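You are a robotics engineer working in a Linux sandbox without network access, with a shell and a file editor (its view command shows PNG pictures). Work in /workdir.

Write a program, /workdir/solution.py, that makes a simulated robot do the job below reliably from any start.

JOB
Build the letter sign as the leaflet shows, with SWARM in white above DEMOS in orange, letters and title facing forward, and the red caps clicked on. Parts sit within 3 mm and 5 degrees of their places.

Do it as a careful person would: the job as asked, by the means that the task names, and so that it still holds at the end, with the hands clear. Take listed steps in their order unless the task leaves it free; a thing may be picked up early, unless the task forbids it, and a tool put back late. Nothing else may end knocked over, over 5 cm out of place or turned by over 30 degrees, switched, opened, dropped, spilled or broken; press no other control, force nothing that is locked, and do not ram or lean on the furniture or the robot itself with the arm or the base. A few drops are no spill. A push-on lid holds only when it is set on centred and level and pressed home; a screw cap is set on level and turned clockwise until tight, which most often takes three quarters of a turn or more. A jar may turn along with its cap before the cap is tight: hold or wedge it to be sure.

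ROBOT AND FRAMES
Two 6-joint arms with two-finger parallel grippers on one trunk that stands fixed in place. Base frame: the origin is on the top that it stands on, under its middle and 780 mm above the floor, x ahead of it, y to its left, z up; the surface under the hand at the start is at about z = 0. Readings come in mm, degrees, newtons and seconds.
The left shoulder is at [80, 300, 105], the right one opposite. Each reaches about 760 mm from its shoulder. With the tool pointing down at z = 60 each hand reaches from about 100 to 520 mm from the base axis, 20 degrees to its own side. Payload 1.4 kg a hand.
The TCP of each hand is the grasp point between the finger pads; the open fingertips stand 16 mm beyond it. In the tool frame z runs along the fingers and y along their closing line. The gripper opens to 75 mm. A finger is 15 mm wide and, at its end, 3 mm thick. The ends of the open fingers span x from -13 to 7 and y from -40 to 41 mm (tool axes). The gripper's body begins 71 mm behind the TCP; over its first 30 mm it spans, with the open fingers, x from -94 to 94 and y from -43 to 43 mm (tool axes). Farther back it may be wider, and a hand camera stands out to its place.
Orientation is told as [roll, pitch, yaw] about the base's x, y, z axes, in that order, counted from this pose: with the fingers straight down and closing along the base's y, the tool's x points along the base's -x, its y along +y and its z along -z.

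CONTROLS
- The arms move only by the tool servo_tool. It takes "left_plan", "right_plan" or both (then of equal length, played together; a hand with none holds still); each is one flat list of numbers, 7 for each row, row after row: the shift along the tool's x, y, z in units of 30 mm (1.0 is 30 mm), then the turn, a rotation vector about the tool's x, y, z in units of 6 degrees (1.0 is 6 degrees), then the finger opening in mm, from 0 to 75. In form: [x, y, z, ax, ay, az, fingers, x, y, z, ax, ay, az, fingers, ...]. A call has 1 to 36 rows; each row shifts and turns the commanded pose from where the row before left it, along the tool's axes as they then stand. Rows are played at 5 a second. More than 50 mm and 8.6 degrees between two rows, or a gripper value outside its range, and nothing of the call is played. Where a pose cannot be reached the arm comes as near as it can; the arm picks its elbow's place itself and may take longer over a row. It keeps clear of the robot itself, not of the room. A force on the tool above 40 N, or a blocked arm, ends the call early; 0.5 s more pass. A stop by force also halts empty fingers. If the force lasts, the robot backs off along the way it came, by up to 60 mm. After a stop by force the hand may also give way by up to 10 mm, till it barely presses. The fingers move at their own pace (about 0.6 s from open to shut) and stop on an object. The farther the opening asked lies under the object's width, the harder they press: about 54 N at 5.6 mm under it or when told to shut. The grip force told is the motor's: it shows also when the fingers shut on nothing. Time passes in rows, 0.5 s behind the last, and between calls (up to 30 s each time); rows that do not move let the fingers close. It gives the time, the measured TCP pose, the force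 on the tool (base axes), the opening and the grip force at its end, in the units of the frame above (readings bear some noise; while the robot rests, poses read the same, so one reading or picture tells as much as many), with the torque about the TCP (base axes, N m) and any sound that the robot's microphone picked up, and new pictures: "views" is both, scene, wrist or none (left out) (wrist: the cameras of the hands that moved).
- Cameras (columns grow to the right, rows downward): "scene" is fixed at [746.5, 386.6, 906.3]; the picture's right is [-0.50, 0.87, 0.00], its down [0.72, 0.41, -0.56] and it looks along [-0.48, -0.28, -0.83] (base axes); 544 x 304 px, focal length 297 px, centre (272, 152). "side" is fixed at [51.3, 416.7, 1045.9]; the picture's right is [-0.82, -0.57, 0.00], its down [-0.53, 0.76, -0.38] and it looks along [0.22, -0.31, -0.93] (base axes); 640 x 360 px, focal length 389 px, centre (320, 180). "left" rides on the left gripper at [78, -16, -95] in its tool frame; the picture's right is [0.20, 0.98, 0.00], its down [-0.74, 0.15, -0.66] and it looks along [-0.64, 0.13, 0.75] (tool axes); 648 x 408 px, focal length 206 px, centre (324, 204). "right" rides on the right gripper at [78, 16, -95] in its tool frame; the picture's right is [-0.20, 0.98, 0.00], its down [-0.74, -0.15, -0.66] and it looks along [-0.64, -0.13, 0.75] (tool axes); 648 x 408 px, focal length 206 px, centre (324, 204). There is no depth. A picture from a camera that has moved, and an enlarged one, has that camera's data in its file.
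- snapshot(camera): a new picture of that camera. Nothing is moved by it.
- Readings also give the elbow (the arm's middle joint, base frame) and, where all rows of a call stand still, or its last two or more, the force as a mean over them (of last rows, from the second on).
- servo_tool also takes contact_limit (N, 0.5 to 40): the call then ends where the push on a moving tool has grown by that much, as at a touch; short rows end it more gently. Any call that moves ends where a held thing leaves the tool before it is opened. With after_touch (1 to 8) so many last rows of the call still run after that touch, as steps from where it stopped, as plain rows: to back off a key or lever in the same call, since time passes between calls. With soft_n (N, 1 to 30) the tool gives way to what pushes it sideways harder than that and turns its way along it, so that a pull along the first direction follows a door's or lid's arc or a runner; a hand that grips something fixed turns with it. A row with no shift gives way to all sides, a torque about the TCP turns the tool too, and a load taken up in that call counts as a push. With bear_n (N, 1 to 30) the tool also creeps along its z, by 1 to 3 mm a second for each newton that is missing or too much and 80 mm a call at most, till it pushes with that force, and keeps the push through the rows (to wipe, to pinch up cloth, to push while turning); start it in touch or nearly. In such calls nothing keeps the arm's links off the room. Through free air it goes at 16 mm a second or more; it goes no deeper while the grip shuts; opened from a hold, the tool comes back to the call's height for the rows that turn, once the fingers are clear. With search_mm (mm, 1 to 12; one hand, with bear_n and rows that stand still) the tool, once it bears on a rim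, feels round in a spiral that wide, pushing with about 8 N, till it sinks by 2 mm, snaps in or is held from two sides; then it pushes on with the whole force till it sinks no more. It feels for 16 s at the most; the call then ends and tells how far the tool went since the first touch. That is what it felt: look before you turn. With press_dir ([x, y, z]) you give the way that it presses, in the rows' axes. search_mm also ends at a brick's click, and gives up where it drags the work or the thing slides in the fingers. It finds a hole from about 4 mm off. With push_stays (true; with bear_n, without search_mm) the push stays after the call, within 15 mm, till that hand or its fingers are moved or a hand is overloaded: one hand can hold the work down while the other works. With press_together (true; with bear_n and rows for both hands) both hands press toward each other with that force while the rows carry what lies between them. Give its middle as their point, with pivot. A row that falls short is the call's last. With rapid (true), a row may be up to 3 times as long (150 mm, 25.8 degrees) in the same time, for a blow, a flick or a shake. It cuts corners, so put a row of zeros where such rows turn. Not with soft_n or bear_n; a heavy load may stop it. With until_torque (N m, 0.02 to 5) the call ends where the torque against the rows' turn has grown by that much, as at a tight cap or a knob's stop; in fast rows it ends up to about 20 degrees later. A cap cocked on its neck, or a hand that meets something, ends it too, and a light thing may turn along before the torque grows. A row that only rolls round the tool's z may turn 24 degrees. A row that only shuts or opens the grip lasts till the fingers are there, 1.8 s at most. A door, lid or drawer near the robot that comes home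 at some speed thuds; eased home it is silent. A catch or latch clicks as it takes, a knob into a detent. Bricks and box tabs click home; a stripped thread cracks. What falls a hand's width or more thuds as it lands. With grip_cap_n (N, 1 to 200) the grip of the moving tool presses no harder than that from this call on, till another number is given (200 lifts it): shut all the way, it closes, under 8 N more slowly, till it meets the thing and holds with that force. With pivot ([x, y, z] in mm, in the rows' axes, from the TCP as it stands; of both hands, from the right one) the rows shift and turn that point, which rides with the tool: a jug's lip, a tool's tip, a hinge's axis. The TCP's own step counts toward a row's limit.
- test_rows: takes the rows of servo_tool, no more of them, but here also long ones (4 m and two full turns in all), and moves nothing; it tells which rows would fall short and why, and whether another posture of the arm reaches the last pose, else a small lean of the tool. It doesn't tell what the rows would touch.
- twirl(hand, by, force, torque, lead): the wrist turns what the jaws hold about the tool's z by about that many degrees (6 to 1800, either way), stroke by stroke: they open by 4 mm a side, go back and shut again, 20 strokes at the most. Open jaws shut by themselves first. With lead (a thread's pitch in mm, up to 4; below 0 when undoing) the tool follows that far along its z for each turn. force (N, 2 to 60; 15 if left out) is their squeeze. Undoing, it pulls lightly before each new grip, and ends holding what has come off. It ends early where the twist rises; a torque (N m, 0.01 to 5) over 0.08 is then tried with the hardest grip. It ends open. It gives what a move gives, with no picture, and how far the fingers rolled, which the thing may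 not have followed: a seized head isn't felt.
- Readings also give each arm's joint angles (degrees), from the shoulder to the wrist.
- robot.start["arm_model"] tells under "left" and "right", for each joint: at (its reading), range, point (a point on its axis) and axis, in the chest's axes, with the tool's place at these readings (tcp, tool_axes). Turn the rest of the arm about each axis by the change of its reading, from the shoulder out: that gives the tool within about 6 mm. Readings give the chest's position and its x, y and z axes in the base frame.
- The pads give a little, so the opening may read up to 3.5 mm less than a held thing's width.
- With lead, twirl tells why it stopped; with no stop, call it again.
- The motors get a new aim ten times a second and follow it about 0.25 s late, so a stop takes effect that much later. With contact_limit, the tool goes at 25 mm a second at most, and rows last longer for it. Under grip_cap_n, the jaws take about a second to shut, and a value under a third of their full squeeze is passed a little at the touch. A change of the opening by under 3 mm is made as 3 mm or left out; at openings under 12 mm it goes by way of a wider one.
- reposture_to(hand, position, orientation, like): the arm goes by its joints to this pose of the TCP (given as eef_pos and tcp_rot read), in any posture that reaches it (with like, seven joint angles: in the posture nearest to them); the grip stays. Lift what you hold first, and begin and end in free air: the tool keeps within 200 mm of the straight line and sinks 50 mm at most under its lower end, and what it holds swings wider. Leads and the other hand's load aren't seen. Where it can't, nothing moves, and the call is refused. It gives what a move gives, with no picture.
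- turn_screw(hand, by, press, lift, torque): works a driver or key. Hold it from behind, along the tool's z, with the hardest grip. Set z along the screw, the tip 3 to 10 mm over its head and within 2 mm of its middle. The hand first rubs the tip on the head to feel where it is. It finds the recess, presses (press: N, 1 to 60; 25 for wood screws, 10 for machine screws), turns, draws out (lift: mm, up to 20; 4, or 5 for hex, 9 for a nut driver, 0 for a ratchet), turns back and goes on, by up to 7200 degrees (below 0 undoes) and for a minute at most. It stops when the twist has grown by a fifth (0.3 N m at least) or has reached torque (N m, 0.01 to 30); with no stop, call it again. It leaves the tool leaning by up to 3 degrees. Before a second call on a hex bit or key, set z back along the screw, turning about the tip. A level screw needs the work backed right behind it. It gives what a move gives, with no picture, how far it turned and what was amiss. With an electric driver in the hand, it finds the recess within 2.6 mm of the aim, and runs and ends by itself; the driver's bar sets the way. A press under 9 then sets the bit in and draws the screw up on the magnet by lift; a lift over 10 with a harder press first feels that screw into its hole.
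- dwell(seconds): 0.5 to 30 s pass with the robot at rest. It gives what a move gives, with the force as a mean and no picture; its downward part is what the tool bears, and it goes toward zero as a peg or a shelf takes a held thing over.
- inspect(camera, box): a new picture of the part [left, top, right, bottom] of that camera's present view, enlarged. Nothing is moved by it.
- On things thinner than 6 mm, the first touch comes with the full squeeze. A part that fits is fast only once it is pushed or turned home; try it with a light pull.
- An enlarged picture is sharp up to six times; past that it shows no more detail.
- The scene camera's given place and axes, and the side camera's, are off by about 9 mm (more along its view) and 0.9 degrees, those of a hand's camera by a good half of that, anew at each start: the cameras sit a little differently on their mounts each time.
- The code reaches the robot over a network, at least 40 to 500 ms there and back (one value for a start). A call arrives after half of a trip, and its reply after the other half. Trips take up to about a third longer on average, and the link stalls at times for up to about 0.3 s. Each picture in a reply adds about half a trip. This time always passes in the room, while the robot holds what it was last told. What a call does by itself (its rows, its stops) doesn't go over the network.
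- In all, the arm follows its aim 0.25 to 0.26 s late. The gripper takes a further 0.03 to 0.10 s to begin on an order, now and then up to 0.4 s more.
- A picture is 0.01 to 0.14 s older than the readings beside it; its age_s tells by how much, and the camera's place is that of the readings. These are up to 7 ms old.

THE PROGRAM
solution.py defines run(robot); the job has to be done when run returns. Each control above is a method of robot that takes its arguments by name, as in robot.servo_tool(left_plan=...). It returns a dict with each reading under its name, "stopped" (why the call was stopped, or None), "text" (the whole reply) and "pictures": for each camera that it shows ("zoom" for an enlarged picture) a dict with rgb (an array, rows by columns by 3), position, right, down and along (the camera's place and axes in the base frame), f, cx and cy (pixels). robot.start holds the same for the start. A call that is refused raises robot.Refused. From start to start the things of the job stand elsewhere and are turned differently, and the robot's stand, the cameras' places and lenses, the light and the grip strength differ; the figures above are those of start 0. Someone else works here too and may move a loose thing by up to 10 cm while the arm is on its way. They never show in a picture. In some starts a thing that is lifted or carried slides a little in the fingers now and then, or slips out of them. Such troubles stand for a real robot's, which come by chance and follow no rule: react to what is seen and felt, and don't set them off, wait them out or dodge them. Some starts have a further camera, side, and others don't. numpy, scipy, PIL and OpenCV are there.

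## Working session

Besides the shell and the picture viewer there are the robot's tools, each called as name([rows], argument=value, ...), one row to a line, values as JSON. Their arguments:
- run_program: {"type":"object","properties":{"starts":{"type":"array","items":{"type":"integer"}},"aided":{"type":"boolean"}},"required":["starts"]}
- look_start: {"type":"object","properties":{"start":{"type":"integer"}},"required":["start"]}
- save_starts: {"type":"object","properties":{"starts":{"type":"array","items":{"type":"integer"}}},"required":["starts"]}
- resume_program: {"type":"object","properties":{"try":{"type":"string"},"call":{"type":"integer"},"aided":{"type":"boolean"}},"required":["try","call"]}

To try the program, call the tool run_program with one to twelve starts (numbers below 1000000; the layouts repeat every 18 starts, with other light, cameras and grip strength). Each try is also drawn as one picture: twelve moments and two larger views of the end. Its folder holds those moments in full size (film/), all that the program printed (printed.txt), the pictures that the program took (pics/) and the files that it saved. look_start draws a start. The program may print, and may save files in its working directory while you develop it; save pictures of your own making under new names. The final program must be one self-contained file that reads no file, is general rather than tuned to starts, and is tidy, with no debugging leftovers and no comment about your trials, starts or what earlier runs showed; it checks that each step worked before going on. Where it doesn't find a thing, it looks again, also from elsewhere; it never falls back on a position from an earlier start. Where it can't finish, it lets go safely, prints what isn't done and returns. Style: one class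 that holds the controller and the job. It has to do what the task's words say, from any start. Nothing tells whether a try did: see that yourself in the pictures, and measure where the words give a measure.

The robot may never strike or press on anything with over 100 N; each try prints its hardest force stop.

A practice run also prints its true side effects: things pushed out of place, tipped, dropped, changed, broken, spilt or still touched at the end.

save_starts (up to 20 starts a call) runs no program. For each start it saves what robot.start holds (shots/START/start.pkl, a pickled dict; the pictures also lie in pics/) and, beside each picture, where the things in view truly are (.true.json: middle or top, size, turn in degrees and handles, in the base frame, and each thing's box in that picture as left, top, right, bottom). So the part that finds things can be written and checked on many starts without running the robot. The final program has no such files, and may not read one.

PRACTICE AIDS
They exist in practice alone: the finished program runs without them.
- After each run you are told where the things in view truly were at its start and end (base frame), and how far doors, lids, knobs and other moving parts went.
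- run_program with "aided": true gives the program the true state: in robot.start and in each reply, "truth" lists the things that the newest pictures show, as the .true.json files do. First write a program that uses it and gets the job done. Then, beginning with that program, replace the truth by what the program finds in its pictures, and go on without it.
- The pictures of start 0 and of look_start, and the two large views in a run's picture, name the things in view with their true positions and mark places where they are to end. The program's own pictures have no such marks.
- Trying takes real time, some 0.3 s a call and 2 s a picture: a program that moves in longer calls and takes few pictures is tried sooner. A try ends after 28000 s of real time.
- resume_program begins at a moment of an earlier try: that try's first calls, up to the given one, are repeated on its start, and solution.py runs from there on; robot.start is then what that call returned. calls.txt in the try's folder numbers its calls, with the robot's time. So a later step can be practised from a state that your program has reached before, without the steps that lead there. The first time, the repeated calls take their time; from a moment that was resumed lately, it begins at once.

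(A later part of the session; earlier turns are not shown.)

```bash
cd /workdir; ls; ls src dev; cat src/p1_geometry.py
```

```text
dev
pics
runs
shots
solution.py
src
start0
v
dev:
a1.py
a2.py
a3.py
c1.pkl
c1.py
c1.txt
c2.pkl
c2.py
c3.py
c4.py
c5.py
common.py
e1.py
e2.py
e3.py
e4.py
e5.py
f1.py
f2.py
f3.py
f4.pkl
f4.py
g1.py
kin0.py
l1.py
ld.py
lib0.py
mont.py
plot.py
s1.pkl
s1.py
s2.pkl
s2.py
s3.py
s4.py
shapes0.py
shapes1.py
t1.py
v1.py
vis0.py

src:
p1_geometry.py
"""Builds the letter sign with two arms, guided by the cameras on their hands.

The hands first survey the table. The parts are recognised by their outlines, and the same pictures
calibrate the arms. Then the parts are moved in the leaflet's order. Each is measured before the grip,
in the hand and over its seat, and checked once it is let go.

Lengths are in mm, joint angles in degrees, poses are 4 x 4 matrices, and a twist is a small shift and
a small turn (radians) along a frame's own axes. A part's frame has its origin in the middle of its
underside, x in the reading direction, y to the back and z up.
"""
import itertools
from types import SimpleNamespace as Record

import cv2
import numpy as np
from scipy.spatial.transform import Rotation

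SIDES = ("left", "right")
BOARD_TOP = 6.0
DEGREE = np.pi / 180


# ---------------------------------------------------------------- poses

def shift(x=0.0, y=0.0, z=0.0):
    pose = np.eye(4)
    pose[:3, 3] = x, y, z
    return pose


def turn(axis, degrees):
    """A turn about x (0), y (1) or z (2); an array of angles gives an array of poses."""
    angle = np.radians(degrees)
    pose = np.zeros(np.shape(angle) + (4, 4))
    a, b = (axis + 1) % 3, (axis + 2) % 3
    pose[..., axis, axis] = pose[..., 3, 3] = 1
    pose[..., a, a] = pose[..., b, b] = np.cos(angle)
    pose[..., b, a] = np.sin(angle)
    pose[..., a, b] = -pose[..., b, a]
    return pose


def inverse(pose):
    return np.linalg.inv(pose)


def carry(pose, points):
    """Points of a frame as seen from outside it."""
    return np.asarray(points, float) @ np.swapaxes(pose[..., :3, :3], -1, -2) + (
        pose[:3, 3] if pose.ndim == 2 else pose[..., None, :3, 3])


def from_twist(twist):
    pose = shift(*twist[:3])
    pose[:3, :3] = cv2.Rodrigues(np.array(twist[3:], float))[0]
    return pose


def to_twist(pose):
    return np.r_[pose[:3, 3], Rotation.from_matrix(pose[:3, :3]).as_rotvec()]


def adjoint(pose):
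    """Turns a twist of the frame at this pose into a twist of the outer frame."""
    x, y, z = pose[:3, 3]
    out = np.zeros((6, 6))
    out[:3, :3] = out[3:, 3:] = pose[:3, :3]
    out[:3, 3:] = np.array([[0, -z, y], [z, 0, -x], [-y, x, 0]]) @ pose[:3, :3]
    return out


def spread(pose, across, height, tilt, yaw):
    """The covariance of a frame's twist, from doubts told along the room's axes (mm and degrees)."""
    into = np.kron(np.eye(2), pose[:3, :3].T)
    doubts = np.array([across, across, height, tilt * DEGREE, tilt * DEGREE, yaw * DEGREE])
    return into @ np.diag(doubts ** 2) @ into.T


def between(start, end, count):
    """Poses on the straight way to end, without start."""
    twist = to_twist(inverse(start) @ end)
    return np.array([start @ from_twist(twist * (i + 1) / count) for i in range(count)])


def tilt_of(pose):
    return np.degrees(np.arccos(np.clip(pose[2, 2], -1, 1)))


# ---------------------------------------------------------------- the arms

DOWN = np.diag([-1.0, 1, -1, 1])
SHOULDER = {"left": np.array([60.0, 300, 105]), "right": np.array([60.0, -300, 105])}
JOINT_SIGN = {"left": np.array([-1, 1, 1, 1, 1, 1]), "right": np.array([1, 1, 1, 1, -1, -1])}
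JOINT_AXES = (2, 1, 1, 1, 0, 2)
LINKS = (shift(20), shift(z=264), shift(245, 0, 60), shift(z=-74), shift(), shift(-44, 0, -166.3) @ DOWN)
LOWEST = np.array([-148.0, -88, -88, -178, -88, -118])
HIGHEST = np.array([148.0, 118, 85, -2, 88, 118])


def joint_frames(side, joints):
    """The frames of the six joints and of the tool."""
    joints = np.asarray(joints, float)
    frame, frames = shift(*SHOULDER[side]), []
    for i, (axis, link) in enumerate(zip(JOINT_AXES, LINKS)):
        frames.append(frame @ turn(axis, joints[..., i]))
        frame = frames[-1] @ link
    return frames + [frame]


def forward(side, joints):
    return joint_frames(side, joints)[-1]


def backward(side, tool):
    """The elbow-up joint angles for tool poses; NaN where they are out of reach."""
    wrist = tool[..., :3, 3] + tool[..., :3, :3] @ [-44, 0, -166.3] - SHOULDER[side]
    swing = np.degrees(np.arctan2(wrist[..., 1], wrist[..., 0]))
    hand = turn(2, -swing) @ tool @ DOWN
    pitch = np.arctan2(hand[..., 0, 2], hand[..., 2, 2])
    out = np.hypot(wrist[..., 0], wrist[..., 1]) - 20 + 74 * np.sin(pitch)
    up = wrist[..., 2] + 74 * np.cos(pitch)
    upper, fore = 264, np.hypot(245, 60)
    cosine = (out ** 2 + up ** 2 - upper ** 2 - fore ** 2) / (2 * upper * fore)
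    bend = np.arccos(np.where(abs(cosine) < 1, cosine, np.nan))
    lift = np.arctan2(out, up) - np.arctan2(fore * np.sin(bend), upper + fore * np.cos(bend))
    elbow = bend - np.arctan2(245, 60)
    roll = -np.arcsin(np.clip(hand[..., 1, 2], -1, 1))
    twirl = np.arctan2(hand[..., 1, 0], hand[..., 1, 1])
    return np.degrees(np.stack([swing * DEGREE, lift, elbow, pitch - lift - elbow, roll, twirl], -1))


def joint_room(joints):
    """Degrees left to the nearest limit; a nearly stretched elbow counts as one."""
    room = np.minimum(joints - LOWEST, HIGHEST - joints).min(-1)
    return np.nan_to_num(np.minimum(room, joints[..., 2] + 62), nan=-90)


def tool_jacobian(side, joints):
    """The tool's twist for one radian of each joint."""
    frames = joint_frames(side, joints)
    back = inverse(frames[-1])
    return np.stack([adjoint(back @ frame)[:, 3 + axis] for frame, axis in zip(frames, JOINT_AXES)], 1)


def read_tool(reply, side):
    pose = shift(*reply[side + "_eef_pos"])
    pose[:3, :3] = Rotation.from_euler("xyz", reply[side + "_tcp_rot"], degrees=True).as_matrix()
    return pose @ DOWN


def read_joints(reply, side):
    """The joint angles; the two rounded readings of them are averaged."""
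    told = np.array(reply[side + "_joint angles"])[[0, 1, 3, 4, 5, 6]] - [0, 0, 90, 90, 90, 0]
    told = told * JOINT_SIGN[side]
    solved = backward(side, read_tool(reply, side))
    return (told + solved) / 2 if np.abs(told - solved).max() < 0.5 else told
```

```bash
cd /workdir/dev; cat vis0.py; cat common.py; cat lib0.py
```

```text
from lib0 import *
from common import *
def rect(w,h,x=0,y=0): return np.array([[-w,-h],[w,-h],[w,h],[-w,h]])/2+[x,y]
def circle(d,x=0,y=0,n=24):
    a=np.arange(n)*2*np.pi/n; return np.c_[np.cos(a),np.sin(a)]*d/2+[x,y]
def move(T,p): return p@T[:3,:3].T+T[:3,3]
def inv(T): return pose(T[:3,:3].T,-T[:3,:3].T@T[:3,3])
def expm(x): return pose(Ro.from_rotvec(x[3:]).as_matrix(),x[:3])
def logm(T): return np.r_[T[:3,3],Ro.from_matrix(T[:3,:3]).as_rotvec()]
class Shape:
    RES=0.4
    def __init__(s,prisms,axis='z',step=2.0):
        """prisms: (outline, low, high, solid)"""
        s.frame=np.eye(3) if axis=='z' else np.array([[1.,0,0],[0,0,-1],[0,1,0]])
        E=[];ids=[]
        for pi,(loop,lo,hi,solid) in enumerate(prisms):
            loop=np.asarray(loop,float)
            d=np.roll(loop,-1,0)-loop
            area=(loop[:,0]*d[:,1]-loop[:,1]*d[:,0]).sum()
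            L=np.linalg.norm(d,axis=1);t=np.c_[d/L[:,None],0*L]
            n=np.c_[t[:,1],-t[:,0],0*L]*np.sign(area)*(1 if solid else -1)
            up=np.array([0,0,1.])
            for i in range(len(loop)):
                k=max(1,int(round(L[i]/(step*(1+L[i]/120)))))
                for a in (np.arange(k)+.5)/k:
                    p=loop[i]+a*d[i]
                    for j,w in enumerate((lo,hi)):
                        E.append([np.r_[p,w],t[i],n[i],up]);ids.append((pi,i,j,0,a))
                k=max(1,int(round((hi-lo)/step)))
                sm=t[i]@t[i-1]>0.87
                for a in (np.arange(k)+.5)/k:
                    E.append([np.r_[loop[i],lo+a*(hi-lo)],up,n[i],n[i-1]]);ids.append((pi,i,2,sm,a))
        E=np.array(E);s.ids=np.array(ids)
        allp=np.vstack([p[0] for p in prisms])
        s.o=allp.min(0)-2;size=np.ceil((allp.max(0)+2-s.o)/s.RES).astype(int)
        s.lo=np.full(size[::-1],1e3,'f4');s.hi=-s.lo
        for loop,lo,hi,solid in prisms:
            m=np.zeros(size[::-1],np.uint8)
            cv2.fillPoly(m,[np.round(((loop-s.o)/s.RES-.5)*16).astype(np.int32)],1,shift=4);m=m>0
            if solid: s.lo[m]=np.minimum(s.lo[m],lo);s.hi[m]=np.maximum(s.hi[m],hi)
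            else:
                top=m&(hi>=s.hi-.01);bot=m&(lo<=s.lo+.01)
                s.hi[top]=lo;s.lo[bot]=hi
                s.hi[top&bot]=-1e3;s.lo[top&bot]=1e3
        k=np.ones((3,3),np.uint8);s.lo=cv2.dilate(s.lo,k)+.3;s.hi=cv2.erode(s.hi,k)-.3
        s.box=np.array([np.r_[allp.min(0),min(p[1] for p in prisms)],np.r_[allp.max(0),max(p[2] for p in prisms)]])
        mid=(s.box[0,2]+s.box[1,2])/2
        cap=s.ids[:,2]<2
        upw=s.inside(E[:,0]+[0,0,1]-E[:,2]*1.2)&s.inside(E[:,0]+[0,0,1]+E[:,2]*1.2)
        dnw=s.inside(E[:,0]-[0,0,1]-E[:,2]*1.2)&s.inside(E[:,0]-[0,0,1]+E[:,2]*1.2)
        upn=s.inside(E[:,0]+[0,0,1]-E[:,2]*1.2);dnn=s.inside(E[:,0]-[0,0,1]-E[:,2]*1.2)
        down=cap&(upw|(upn&~dnn))
        E[down,3]*=-1
        s.concave=cap&(upw|dnw)
        keep=~s.inside(E[:,0])&~(cap&upw&dnw)
        E=E[keep]@s.frame.T;s.ids=s.ids[keep];s.concave=s.concave[keep]
        s.pts,s.tan,s.n1,s.n2=E[:,0],E[:,1],E[:,2],E[:,3];s.smooth=s.ids[:,3]>0
    def inside(s,p):
        i=np.clip(((p[...,0]-s.o[0])/s.RES).astype(int),0,s.lo.shape[1]-1);j=np.clip(((p[...,1]-s.o[1])/s.RES).astype(int),0,s.lo.shape[0]-1)
        return (p[...,2]>s.lo[j,i])&(p[...,2]<s.hi[j,i])
    def hides(s,p,eye):
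        p=p@s.frame;d=eye@s.frame-p
        with np.errstate(divide='ignore',invalid='ignore'):
            a=(s.box[0]-p)/d;b=(s.box[1]-p)/d
        t0=np.maximum(np.minimum(a,b).max(1),0);t1=np.minimum(np.maximum(a,b).min(1),1)
        k=np.flatnonzero(t1>t0);out=np.zeros(len(p),bool)
        if len(k):
            t=t0[k,None]+(t1-t0)[k,None]*np.linspace(.08,1,24)**1.6
            out[k]=s.inside(p[k,None]+t[...,None]*d[k,None]).any(1)
        return out
    def facing(s,eye):
        v=eye-s.pts;v/=np.linalg.norm(v,axis=1)[:,None]
        a=(v*s.n1).sum(1);b=(v*s.n2).sum(1)
        return np.flatnonzero(np.where(s.smooth,a*b<0,np.where(s.concave,np.minimum(a,b)>0.03,np.maximum(a,b)>0.03)))
class View:
    def __init__(s,p):
        s.rgb=p['rgb'];s.f=p['f'];s.c=np.array([p['cx'],p['cy']])-.5
        R=np.c_[p['right'],p['down'],p['along']];u,_,vt=np.linalg.svd(R)
        s.T=pose(u@vt,p['position']);s.T0=s.T.copy();s.mask=None
        s.prep()
    def prep(s):
        im=cv2.GaussianBlur(s.rgb.astype('f4'),(0,0),.7)
        s.gx=cv2.Sobel(im,-1,1,0,ksize=3,scale=1/8);s.gy=cv2.Sobel(im,-1,0,1,ksize=3,scale=1/8)
        s.lev=cv2.GaussianBlur(im.max(2),(0,0),3)+25
    def px(s,X):
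        p=move(inv(s.T),X);return p[...,:2]/p[...,2:]*s.f+s.c,p[...,2]
def edges(v,shape,T,others=(),thin=1):
    eye=move(inv(T),v.T[:3,3]);k=shape.facing(eye)[::thin]
    X=move(T,shape.pts[k]);uv,z=v.px(X);h,w=v.rgb.shape[:2]
    ok=(z>15)&(uv[:,0]>3)&(uv[:,0]<w-4)&(uv[:,1]>3)&(uv[:,1]<h-4)
    if v.mask is not None: ok[ok]=v.mask[uv[ok,1].astype(int),uv[ok,0].astype(int)]==0
    k=k[ok];k=k[~shape.hides(shape.pts[k],eye)]
    for o,To in others:
        if o is shape and To is T: continue
        k=k[~o.hides(move(inv(To)@T,shape.pts[k]),move(inv(To),v.T[:3,3]))]
    return k
def search(v,shape,T,k,R,ncand=3):
    X=move(T,shape.pts[k]);uv,z=v.px(X);t=v.px(X+shape.tan[k]@T[:3,:3].T*.5)[0]-uv
    t/=np.linalg.norm(t,axis=1)[:,None]+1e-9;n=np.c_[-t[:,1],t[:,0]]
    o=np.arange(-R-1,R+2);P=(uv[:,None]+o[:,None]*n[:,None]).astype('f4')
    gx=gy=0
    for a in(-1.5,0,1.5):
        Q=P+(a*t[:,None]).astype('f4')
        gx=gx+cv2.remap(v.gx,Q,None,cv2.INTER_LINEAR)/3;gy=gy+cv2.remap(v.gy,Q,None,cv2.INTER_LINEAR)/3
    gn=np.linalg.norm(gx*n[:,0,None,None]+gy*n[:,1,None,None],axis=2);gt=np.linalg.norm(gx*t[:,0,None,None]+gy*t[:,1,None,None],axis=2)
    st=((gn-1.5*gt)/cv2.remap(v.lev,P,None,cv2.INTER_LINEAR,borderValue=1e3))[:,1:-1]
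    a,b,c=gn[:,:-2],gn[:,1:-1],gn[:,2:]
    st=np.where((b>=a)&(b>c),np.maximum(st,0),0)
    off=o[1:-1]+np.clip(.5*(a-c)/np.minimum(a-2*b+c,-1e-6),-.5,.5)
    i=np.argsort(-st,1)[:,:ncand]
    st=np.take_along_axis(st,i,1);off=np.take_along_axis(off,i,1)
    return n,(uv*n).sum(1)[:,None]+off,st
def resid(v,X,n,m,st,sig):
    p=move(inv(v.T),X);uv=p[:,:2]/p[:,2:]*v.f+v.c
    r=m-(uv*n).sum(1)[:,None]
    q=st**2/(st**2+.03**2)*np.sqrt(np.minimum(st,.3)/.3+.05)*np.exp(-.5*(r/sig)**2)
    i=q.argmax(1);a=np.arange(len(r));r=r[a,i];w=q[a,i]
    g=np.c_[n,-(p[:,:2]*n).sum(1)/p[:,2]]*(v.f/p[:,2:])@v.T[:3,:3].T
    return r,w,g
def fitcam(v,objs,sched=((12,6),(6,3),(3,1.2),(3,.7))):
    for R,sig in sched:
        D=[]
        for sh,T in objs:
            k=edges(v,sh,T,objs)
            if len(k): D.append((move(T,sh.pts[k]),)+search(v,sh,T,k,R))
        if not D: return 0,0,None
        if len(D)>1: X,n,m,st=[np.concatenate(x) for x in zip(*D)]
        else: X,n,m,st=D[0]
        for it in range(4):
            r,w,g=resid(v,X,n,m,st,sig)
            J=-np.c_[g,np.cross(X-v.T[:3,3],g)]
            H=J.T@(J*w[:,None]);x=np.linalg.solve(H+np.diag([1e-2]*3+[300]*3)*sig**2,J.T@(w*r))
            v.T=pose(Ro.from_rotvec(x[3:]).as_matrix()@v.T[:3,:3],v.T[:3,3]+x[:3])
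    return w.mean(),len(w),H
def draw(v,objs,sc=2,gamma=.7):
    im=cv2.resize((255*(v.rgb/255.)**gamma).astype('u1'),None,fx=sc,fy=sc,interpolation=cv2.INTER_CUBIC)
    for sh,T in objs:
        k=edges(v,sh,T,objs);uv,z=v.px(move(T,sh.pts[k]))
        for p in (uv+.5)*sc-.5: cv2.circle(im,(int(p[0]*8),int(p[1]*8)),8,(0,255,0),-1,cv2.LINE_AA,3)
    return im
def tpose(t,h): return pose(rz(t['yaw']),np.array(t['centre'])-[0,0,h/2])
import pickle, json, glob, numpy as np, cv2
def load(s):
    return pickle.load(open(f'/workdir/shots/{s}/start.pkl','rb'))
def truth(s):
    out={}
    for f in glob.glob(f'/workdir/shots/{s}/pics/*.true.json'):
        for t in json.load(open(f))['things']:
            out[(t['name'],tuple(t['centre']))]=t
    return list(out.values())
def save(p,rgb): cv2.imwrite(p,np.ascontiguousarray(rgb[...,::-1]))
def pic(path):
    path=path[:-4] if path.endswith('.png') else path
    p=json.load(open(path+'.json'))
    for k in('position','right','down','along'): p[k]=np.array(p[k],float)
    p['rgb']=cv2.imread(path+'.png')[...,::-1].copy(); return p
def rectify(p,o,u,v,w,h,res):
    a,b=np.meshgrid(np.arange(0,w,res),np.arange(0,h,res))
    X=np.array(o)+a[...,None]*np.array(u)+b[...,None]*np.array(v)-p['position']
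    z=X@p['along']
    return cv2.remap(p['rgb'],(p['cx']-.5+p['f']*(X@p['right'])/z).astype('f4'),(p['cy']-.5+p['f']*(X@p['down'])/z).astype('f4'),cv2.INTER_CUBIC)
import numpy as np, cv2, pickle, time, os
from scipy.spatial.transform import Rotation as Ro
np.set_printoptions(precision=2,suppress=True,linewidth=160)
DOWN=np.diag([-1.,1,-1])
def rx(a): return Ro.from_euler('x',a,degrees=True).as_matrix()
def ry(a): return Ro.from_euler('y',a,degrees=True).as_matrix()
def rz(a): return Ro.from_euler('z',a,degrees=True).as_matrix()
def pose(R,p):
    T=np.eye(4);T[:3,:3]=R;T[:3,3]=p;return T
def rpy(r): return Ro.from_euler('xyz',r,degrees=True).as_matrix()@DOWN
SG={'left':np.array([-1,1,1,1,1,1.]),'right':np.array([1,1,1,1,-1,-1.])}
def canon(side,j):
    j=np.array(j,float)[[0,1,3,4,5,6]]-np.array([0,0,90,90,90,0])
    return j*SG[side]
def tr(x,y,z): return pose(np.eye(3),[x,y,z])
def ro(R): return pose(R,[0,0,0])
def fk(side,q):
    y=300 if side=='left' else -300
    return tr(60,y,105)@ro(rz(q[0]))@tr(20,0,0)@ro(ry(q[1]))@tr(0,0,264)@ro(ry(q[2]))@tr(245,0,60)@ro(ry(q[3]))@tr(0,0,-74)@ro(rx(q[4]))@ro(rz(q[5]))@tr(-44,0,-166.3)@ro(DOWN)
def ik(side,T):
    R=T[:3,:3];w=T[:3,3]+R@[-44,0,-166.3]-[60,300 if side=='left' else -300,105]
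    q1=np.degrees(np.arctan2(w[1],w[0]))
    ph,q5,q6=Ro.from_matrix(rz(-q1)@R@DOWN).as_euler('YXZ',degrees=True)
    v=rz(-q1)@w+ry(ph)@[0,0,74]-[20,0,0]
    L=np.hypot(245,60);d=np.hypot(v[0],v[2]);c=(d*d-264**2-L*L)/(2*264*L)
    if abs(c)>1: return None
    e=np.arccos(c);q2=np.degrees(np.arctan2(v[0],v[2])-np.arctan2(L*np.sin(e),264+L*np.cos(e)))
    q3=np.degrees(e-np.arctan2(245,60))
    return np.array([q1,q2,q3,ph-q2-q3,q5,q6])
LO=np.array([-148,-88,-88,-178,-88,-118.]);HI=np.array([148,118,85,-2,88,118.])
def ok(side,T):
    q=ik(side,T); return q is not None and (q>LO).all() and (q<HI).all()
def meas(r,side): return pose(rpy(r[side+'_tcp_rot']),r[side+'_eef_pos'])
def rows(A,B,grip,step=40,rot=8):
    D=np.linalg.inv(A)@B; rv=Ro.from_matrix(D[:3,:3]).as_rotvec(degrees=True)
    n=int(max(1,np.ceil(np.linalg.norm(D[:3,3])/step),np.ceil(np.linalg.norm(rv)/rot)))
    out=[];P=A
    for i in range(1,n+1):
        Q=A@pose(Ro.from_rotvec(rv*i/n,degrees=True).as_matrix(),D[:3,3]*i/n)
        d=np.linalg.inv(P)@Q
        out+=list(d[:3,3]/30)+list(Ro.from_matrix(d[:3,:3]).as_rotvec(degrees=True)/6)+[grip];P=Q
    return [float(x) for x in out]
def err(A,B):
    return B[:3,3]-A[:3,3],Ro.from_matrix(B[:3,:3]@A[:3,:3].T).as_rotvec(degrees=True)
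def step_row(P,Q,grip):
    d=np.linalg.inv(P)@Q
    return [float(x) for x in list(d[:3,3]/30)+list(Ro.from_matrix(d[:3,:3]).as_rotvec(degrees=True)/6)+[grip]]
def jrows(side,qa,qb,grip,step=45,rot=8):
    for n in range(1,200):
        Ts=[fk(side,qa+(qb-qa)*i/n) for i in range(n+1)]
        rs=[step_row(Ts[i],Ts[i+1],grip) for i in range(n)]
        a=np.array(rs)
        if np.linalg.norm(a[:,:3],axis=1).max()*30<step and np.linalg.norm(a[:,3:6],axis=1).max()*6<rot: return rs
def project(p,X):
    d=np.asarray(X,float)-p['position']; z=d@p['along']
    return np.stack([p['cx']+p['f']*(d@p['right'])/z,p['cy']+p['f']*(d@p['down'])/z],-1),z
def slim(r): return {k:(v if k!='pictures' else {c:{a:b for a,b in p.items() if a!='rgb'} for c,p in v.items()}) for k,v in r.items()}
```

```bash
cd /workdir/dev; cat f4.py; cat shapes1.py; cat shapes0.py; cat v1.py; cat mont.py; cat ../solution.py | tail -60
```

```text
from shapes1 import *
from scipy.optimize import least_squares
S=pickle.load(open('s1.pkl','rb'))
sets=[]
for s in(2,13,14):
  for cam in SG:
    DD=[d for d in S if d['s']==s and d['cam']==cam]
    M=inv(meas(DD[0]['r'],cam))@DD[0]['T0']
    p=pic(DD[0]['f']);p['rgb']=np.mean([np.sqrt(pic(d['f'])['rgb']/255.)*255 for d in DD if d['tag']!='owngrip'],0).astype('u1')
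    V=[(View(p),75.,1)]
    for d in DD:
        if d['tag']=='owngrip':
            for f,z in((d['f'],1),(d['zoom'],3)):
                p=pic(f);p['rgb']=(np.sqrt(p['rgb']/255.)*255).astype('u1');V.append((View(p),d['r'][cam+'_opening'],z))
    sets.append([cam,M,V,M.copy()])
# vertices
X=np.array([[3.5,0,16],[3.5,2.6,15.5],[5.2,6.6,-12.7],[5.6,20.5,-47.4],[3,24.7,-52],[4.6,0.2,-12],[5.3,2.7,-52],[-7.2,0,16],[-18.9,0,2.2],[-31,.7,-12],[-53,2.2,-38.]])
SEG=[(1,2,0),(2,3,0),(0,5,1),(5,6,1),(7,8,2),(8,9,2),(9,10,2),(0,1,3),(0,7,2)]
def samples(cam,o,z):
    out=[];cy=-16 if cam=='left' else 16
    for sg in(-1,1):
        inner=sg*cy<o/2-3
        for a,b,kind in SEG:
            if kind==2 and (not inner or o<20): continue
            if kind==1 and o<20: continue
            n=int(np.linalg.norm(X[a]-X[b])*z**.5/1.2*(2 if kind==3 else 1))+1
            for t in (np.arange(n)+.5)/n:
                if kind==2 and o<40 and a==9: continue
                out.append((a,b,t,sg,.3 if kind==1 and inner else 1))
    return np.array(out)
def pts(X,sm,o):
    a,b=sm[:,0].astype(int),sm[:,1].astype(int);P=X[a]+(X[b]-X[a])*sm[:,2:3];t=X[b]-X[a];t=t/np.linalg.norm(t,axis=1)[:,None]
    P[:,1]=(P[:,1]+o/2)*sm[:,3];t[:,1]*=sm[:,3];return P,t
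class Sh: pass
I=np.eye(4);K=X.size;X0=X.copy()
for e in sets:
    cam,M,V,M0=e;v=V[0][0];sm=samples(cam,75,1);sm=sm[sm[:,4]==1];P,t=pts(X,sm,75);best=[]
    for a in np.arange(-10,10.1,1):
      for b in np.arange(-10,10.1,1):
        for c in np.arange(-20,20,2.):
            v.T=M@tr(a,b,c);uv=v.px(P)[0];d=v.px(P+t)[0]-uv;d/=np.linalg.norm(d,axis=1)[:,None];i=np.round(uv).astype(int)
            best.append((np.minimum(np.abs(v.gx[i[:,1],i[:,0]].sum(1)*d[:,1]-v.gy[i[:,1],i[:,0]].sum(1)*d[:,0]),30).mean(),a,b,c))
    print(max(best));e[1]=M@tr(*max(best)[1:])
for it,(R,sig) in enumerate(((5,2),(4,1.5),(3,1),(3,.8),(2,.6),(2,.5),(2,.5),(2,.4))):
    HH=np.zeros((K,K));bb=np.zeros(K);ups=[];sc=[]
    for e in sets:
        cam,M,V,M0=e;H=np.zeros((6+K,6+K));b=np.zeros(6+K)
        for v,o,z in V:
            v.T=M;sm=samples(cam,o,z);sh=Sh();sh.pts,sh.tan=pts(X,sm,o);uv=v.px(sh.pts)[0]
            k=np.flatnonzero((uv[:,0]>4)&(uv[:,0]<644)&(uv[:,1]>4)&(uv[:,1]<(404 if z>1 else 290)));sm=sm[k]
            n,m,st=search(v,sh,I,k,int(R*z));P=sh.pts[k];r,w,g=resid(v,P,n,m,st*1.5,sig*z**.7);w=w*sm[:,4]*(4 if v is V[0][0] else 1)/z
            J=np.zeros((len(k),6+K));J[:,:6]=-np.c_[g,np.cross(P-M[:3,3],g)];gg=g.copy();gg[:,1]*=sm[:,3]
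            for c in range(3):
                np.add.at(J,(np.arange(len(k)),6+3*sm[:,0].astype(int)+c),gg[:,c]*(1-sm[:,2]));np.add.at(J,(np.arange(len(k)),6+3*sm[:,1].astype(int)+c),gg[:,c]*sm[:,2])
            H+=J.T@(J*w[:,None]);b+=J.T@(w*r);sc.append(w.mean())
        pr=np.r_[[1/6.**2]*3,[1/.01**2]*3]*10;e0=np.r_[M[:3,3]-M0[:3,3],Ro.from_matrix(M[:3,:3]@M0[:3,:3].T).as_rotvec()]
        H[:6,:6]+=np.diag(pr);b[:6]-=pr*e0;Hi=np.linalg.inv(H[:6,:6])
        HH+=H[6:,6:]-H[6:,:6]@Hi@H[:6,6:];bb+=b[6:]-H[6:,:6]@Hi@b[:6];ups.append((Hi@b[:6],Hi@H[:6,6:]))
    pr=np.full((len(X),3),.05);pr[[0,1,7],2]=100;pr[[0,5,7,8,9],1]=3;pr[[9,10,5,4,6],2]=10;pr=pr.ravel()
    x=np.linalg.solve(HH+np.diag(pr+.5*sig),bb-pr*(X-X0).ravel());X=X+x.reshape(-1,3)
    for e,u in zip(sets,ups):
        y=u[0]-u[1]@x;M=e[1];e[1]=pose(Ro.from_rotvec(y[3:]).as_matrix()@M[:3,:3],M[:3,3]+y[:3])
print(X,np.mean(sc))
t=[]
for cam,M,V,M0 in sets:
    e=logm(inv(M0)@M);print(cam,e[:3],np.degrees(e[3:]))
    for v,o,z in (V[0],V[4],V[8]):
        v.T=M;sc=2 if z==1 else 1;im=cv2.resize(v.rgb,None,fx=sc,fy=sc,interpolation=cv2.INTER_CUBIC)
        for p in (v.px(pts(X,samples(cam,o,1),o)[0])[0]+.5)*sc-.5: cv2.circle(im,(int(p[0]*8),int(p[1]*8)),8,(0,255,0),-1,cv2.LINE_AA,3)
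        t.append(im[250:658,324:972] if z==1 else im)
save('../v/a.png',np.vstack([np.hstack(t[i:i+3]) for i in (0,6,9,12)]))
pickle.dump((X,[(e[0],e[1],e[3]) for e in sets]),open('f4.pkl','wb'))
from shapes0 import *
def P(pts,cx,base): 
    a=np.array(pts,float); return np.c_[(a[:,0]-cx)/5,(base-a[:,1])/5+12]
def oval(w,h,z,n=20,e=2.25):
    a=(np.arange(n))*2*np.pi/n; c,s=np.cos(a),np.sin(a)
    return np.c_[np.sign(c)*abs(c)**(2/e)*w/2,np.sign(s)*abs(s)**(2/e)*h/2+z]
GL={
'd':[P([(359,932),(440,932),(470,936),(497,947),(518,965),(532,990),(539,1028),(533,1066),(519,1092),(497,1112),(470,1122),(440,1126),(359,1126)],449,1126),P([(418,974),(435,974),(455,979),(470,993),(479,1028),(471,1064),(456,1080),(435,1085),(418,1085)],449,1126)],
'e':[P([(670,926),(831,926),(831,967),(730,967),(730,1003),(820,1003),(820,1044),(730,1044),(730,1078),(834,1078),(834,1120),(670,1120)],752,1120)],
'r':[P([(958,37),(1058,37),(1090,41),(1115,53),(1130,73),(1135,97),(1130,118),(1117,135),(1097,146),(1143,232),(1078,232),(1040,153),(1017,153),(1017,232),(958,232)],1050,232),P([(1017,73),(1048,73),(1068,79),(1077,96),(1069,114),(1048,121),(1017,121)],1050,232)],
'a':[P([(640,243),(710,47),(780,47),(850,243),(788,243),(778,207),(712,207),(702,243)],745,243),P([(724,170),(745,105),(766,170)],745,243)],
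'w':[P([(320,27),(378,27),(398,150),(419,27),(472,27),(492,150),(513,27),(570,27),(530,222),(468,222),(445,95),(421,222),(360,222)],445,222)],
'm':[P([(42,928),(122,928),(147,1040),(172,928),(252,928),(252,1122),(197,1122),(197,1010),(170,1122),(124,1122),(97,1010),(97,1122),(42,1122)],147,1122)],
'o':[oval(39.5,39.5,31.6),oval(16,23,31.6,12)],
's':[P([(74,176),(130,172),(138,190),(160,196),(182,191),(189,178),(182,165),(160,157),(120,146),(93,130),(80,97),(88,66),(115,45),(160,37),(205,44),(232,63),(242,93),(186,97),(178,80),(160,75),(142,80),(138,92),(146,103),(170,110),(210,120),(238,140),(248,173),(238,206),(208,228),(160,235),(115,229),(86,210)],161,234)]}
def letter(loops,th=10,fh=12,fw=50,fd=24,step=2.):
    return Shape([(rect(fw,fh,0,fh/2),-fd/2,fd/2,1)]+[(l,-th,th,i==0) for i,l in enumerate(loops)],axis='y',step=step)
def block(w,d,h): return Shape([(rect(w,d),0,h,1)])
def riser(h=70,w=24,pin=7.8,top=98): return Shape([(rect(w,w),0,h,1),(circle(pin),h,top,1)])
from vis0 import *
G=dict(rl=350,rw=38,rh=16,pl=51.2,pw=25.2,pd=8,pitch=58,hx=161,hd=9.2,bl=360,bw=125,bh=14,sw=25.2,sy=37.5,sd=8,py=-17.5,pin=8,tl=59.2,tw=15.2,ty=-50.5,td=6,ph=44)
def rail(g=G): return Shape([(rect(g['rl'],g['rw']),0,g['rh'],1)]+[(rect(g['pl'],g['pw'],i*g['pitch']),g['rh']-g['pd'],g['rh'],0) for i in range(-2,3)]+[(circle(g['hd'],s*g['hx']),0,g['rh'],0) for s in(-1,1)])
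def base(g=G): return Shape([(rect(g['bl'],g['bw']),0,g['bh'],1)]+[(rect(g['sw'],g['sw'],s*g['hx'],g['sy']),g['bh']-g['sd'],g['bh'],0) for s in(-1,1)]+[(rect(g['tl'],g['tw'],0,g['ty']),g['bh']-g['td'],g['bh'],0)]+[(circle(g['pin'],s*g['hx'],g['py']),g['bh'],g['ph'],1) for s in(-1,1)])
import sys;sys.path.insert(0,'/workdir/src')
from p1_geometry import *
np.set_printoptions(precision=0,suppress=True,linewidth=150)
rng=np.random.default_rng(0)
M={'left':from_twist(np.r_[78,-16.1,-94.4,np.radians([-34.35,-28,74.7])]),'right':from_twist(np.r_[78,16.1,-95.8,np.radians([-29.5,-36.3,96.8])])}
gx,gy=np.meshgrid(np.arange(140,490,35),np.arange(-430,620,35));G=np.c_[gx.ravel(),gy.ravel(),0*gx.ravel()+25]
W=np.where(G[:,0]<190,.4,1)*np.where((G[:,1]<-350)|(G[:,1]>530),.5,1)
body=np.array([[0,40,16],[0,-40,16],[-94,60,-52],[-94,-60,-52],[10,60,-52],[10,-60,-52],[95,20,-85],[95,-20,-85.]])
C={}
for s in SIDES:
    q=rng.uniform([-100,-45,-55,-70,-60,-112],[100,45,60,-8,60,112],(400000,6));T=forward(s,q);B=carry(T,body);cam=T@M[s]
    sg=1 if s=='left' else -1
    ok=(B[...,2]>np.maximum(150,(B[...,0]-400)*1.73)).all(1)&(B[...,0]>110).all(1)&(cam[:,2,3]<330)&(T[:,1,3]*sg>-40)&(np.hypot(T[:,0,3]-60,T[:,1,3]-300*sg)>210)&(np.hypot(cam[:,0,3]-60,cam[:,1,3]-300*sg)>180)&(T[:,2,2]<-.6)
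    q=q[ok][:12000];cam=cam[ok][:12000];P=carry(inverse(cam),G);u=P[...,0]/P[...,2]*206;v=P[...,1]/P[...,2]*206
    vis=(P[...,2]>0)&(abs(u)<295)&(v>-180)&(v<np.where(abs(u)<110,-15,(abs(u)-110)*.7-15))&(v<70)
    d=cam[:,None,:3,3]-G;dist=np.linalg.norm(d,axis=2);el=np.degrees(np.arcsin(d[...,2]/dist));az=np.arctan2(d[...,1],d[...,0])
    val=vis*np.clip(206/np.sqrt(P[...,2].clip(1)*dist),0,.95)**2*np.clip((el-22)/15,0,1)*np.clip((95-el)/25,0,1)
    C[s]=(q,np.stack([val*np.maximum(np.cos(az-a),0)**2 for a in np.arange(6)*np.pi/3],-1).astype('f4'));print(s,ok.sum())
def score(A): return ((A/(A+.5)).sum(-1)**.7*W).sum(-1)
N=8;sel={s:[] for s in SIDES};acc=np.zeros((len(G),6),'f4')
for rep in range(3):
    for i in range(N):
        for s in SIDES:
            if rep: acc-=C[s][1][sel[s][i]];acc=acc.clip(0)
            k=int(score(acc+C[s][1]).argmax());acc+=C[s][1][k]
            if rep: sel[s][i]=k
            else: sel[s].append(k)
    print(score(acc))
for s in SIDES:
    q=C[s][0][sel[s]];q=q[np.argsort(q[:,0])]
    for a in q: print(s,a,forward(s,a)[:3,3],(forward(s,a)@M[s])[:3,3],(forward(s,a)@M[s])[:3,:3]@[0,-35,94])
print((acc.sum(1)*10).reshape(gx.shape).T[:,::2])
import sys, cv2, numpy as np
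# mont.py out cols scale files...
out,cols,sc=sys.argv[1],int(sys.argv[2]),float(sys.argv[3])
ims=[cv2.imread(f) for f in sys.argv[4:]]
h=max(i.shape[0] for i in ims); w=max(i.shape[1] for i in ims)
res=[]
for f,i in zip(sys.argv[4:],ims):
    c=np.zeros((h,w,3),np.uint8); c[:i.shape[0],:i.shape[1]]=i
    c=cv2.resize(c,None,fx=sc,fy=sc,interpolation=cv2.INTER_CUBIC if sc>1 else cv2.INTER_AREA)
    cv2.putText(c,f.split('/')[-1][:-4],(4,14),0,0.5,(0,255,255),1)
    res.append(c)
while len(res)%cols: res.append(np.zeros_like(res[0]))
cv2.imwrite(out,np.vstack([np.hstack(res[i:i+cols]) for i in range(0,len(res),cols)]))
    q3=np.degrees(e-np.arctan2(245,60))
    return np.array([q1,q2,q3,ph-q2-q3,q5,q6])
LO=np.array([-148,-88,-88,-178,-88,-118.]);HI=np.array([148,118,85,-2,88,118.])
def ok(side,T):
    q=ik(side,T); return q is not None and (q>LO).all() and (q<HI).all()
def meas(r,side): return pose(rpy(r[side+'_tcp_rot']),r[side+'_eef_pos'])
def rows(A,B,grip,step=40,rot=8):
    D=np.linalg.inv(A)@B; rv=Ro.from_matrix(D[:3,:3]).as_rotvec(degrees=True)
    n=int(max(1,np.ceil(np.linalg.norm(D[:3,3])/step),np.ceil(np.linalg.norm(rv)/rot)))
    out=[];P=A
    for i in range(1,n+1):
        Q=A@pose(Ro.from_rotvec(rv*i/n,degrees=True).as_matrix(),D[:3,3]*i/n)
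        d=np.linalg.inv(P)@Q
        out+=list(d[:3,3]/30)+list(Ro.from_matrix(d[:3,:3]).as_rotvec(degrees=True)/6)+[grip];P=Q
    return [float(x) for x in out]
def err(A,B):
    return B[:3,3]-A[:3,3],Ro.from_matrix(B[:3,:3]@A[:3,:3].T).as_rotvec(degrees=True)
def step_row(P,Q,grip):
    d=np.linalg.inv(P)@Q
    return [float(x) for x in list(d[:3,3]/30)+list(Ro.from_matrix(d[:3,:3]).as_rotvec(degrees=True)/6)+[grip]]
def jrows(side,qa,qb,grip,step=45,rot=8):
    for n in range(1,200):
        Ts=[fk(side,qa+(qb-qa)*i/n) for i in range(n+1)]
        rs=[step_row(Ts[i],Ts[i+1],grip) for i in range(n)]
        a=np.array(rs)
        if np.linalg.norm(a[:,:3],axis=1).max()*30<step and np.linalg.norm(a[:,3:6],axis=1).max()*6<rot: return rs
def project(p,X):
    d=np.asarray(X,float)-p['position']; z=d@p['along']
    return np.stack([p['cx']+p['f']*(d@p['right'])/z,p['cy']+p['f']*(d@p['down'])/z],-1),z
def slim(r): return {k:(v if k!='pictures' else {c:{a:b for a,b in p.items() if a!='rgb'} for c,p in v.items()}) for k,v in r.items()}
def run(robot):
    rng=np.random.default_rng(1)
    Q={s:ik(s,meas(robot.start,s)) for s in SG};log=[];N=dict(Q);grip=[0]
    def play(paths,tag,extra=None,**kw):
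        for s in paths:
            rs=[]
            for q in paths[s]: rs+=step_row(fk(s,Q[s]),fk(s,q),grip[0]);Q[s]=q
            kw[s+'_plan']=rs
        before=dict(N);r=robot.servo_tool(**kw)
        for s in SG: N[s]=(ik(s,meas(r,s))+canon(s,r[s+'_joint angles']))/2
        log.append((tag,dict(Q),before,dict(N),extra,slim(r)));pickle.dump(log,open('log.pkl','wb'));return r
    G={'left':ik('left',pose(rz(-10)@DOWN,[330,230,125])),'right':ik('right',pose(rz(20)@DOWN,[260,-160,125]))}
    play({s:[Q[s]+(G[s]-Q[s])*i/14 for i in range(1,15)] for s in SG},'go')
    band=np.array([.3,.72,.55,.68,.52,.32])
    for rep in range(120):
        D={s:rng.uniform(.1,1,6)**2*1.2*np.where(rng.random(6)<.7,np.sign(G[s]-N[s]),rng.choice([-1,1],6))*(rng.random(6)<.6) for s in SG}
        mode=rep%3
        u={s:N[s]+D[s]+band*np.sign(D[s]) for s in SG}
        play({s:([u[s]] if mode==0 else [u[s],u[s],N[s]+D[s]] if mode==1 else [u[s]+.5*band*np.sign(D[s]),N[s]+D[s]]) for s in SG},'nudge%d'%mode,D)
    b=[t for t in robot.start['truth'] if t['name']=='sign base'][0]['centre']
    s='left'
    for yaw,dy in((0,100),(-80,20)):
        T=pose(rz(yaw)@DOWN,[b[0]+10,b[1]+dy,70]);q=ik(s,T)
        play({s:[Q[s]+(q-Q[s])*i/16 for i in range(1,17)]},'go')
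        for z in list(range(58,8,-4))+list(range(14,60,8)):
            T[2,3]=z;r=play({s:[ik(s,T)]*3},'press',z)
            if r['stopped']: print(r['text'])
        T[2,3]=70;play({s:[ik(s,T)]*2},'go')
    T[2,3]=10;q=ik(s,T);r=play({s:[Q[s]+(q-Q[s])*i/6 for i in range(1,7)]},'touch',contact_limit=6);print(r['stopped'],r['text'][:300])
    rs=[0,0,-1,0,0,0,0]+[0]*14;r=robot.servo_tool(left_plan=rs);print(r['left_eef_pos'],r['left_tcp_rot'])
```

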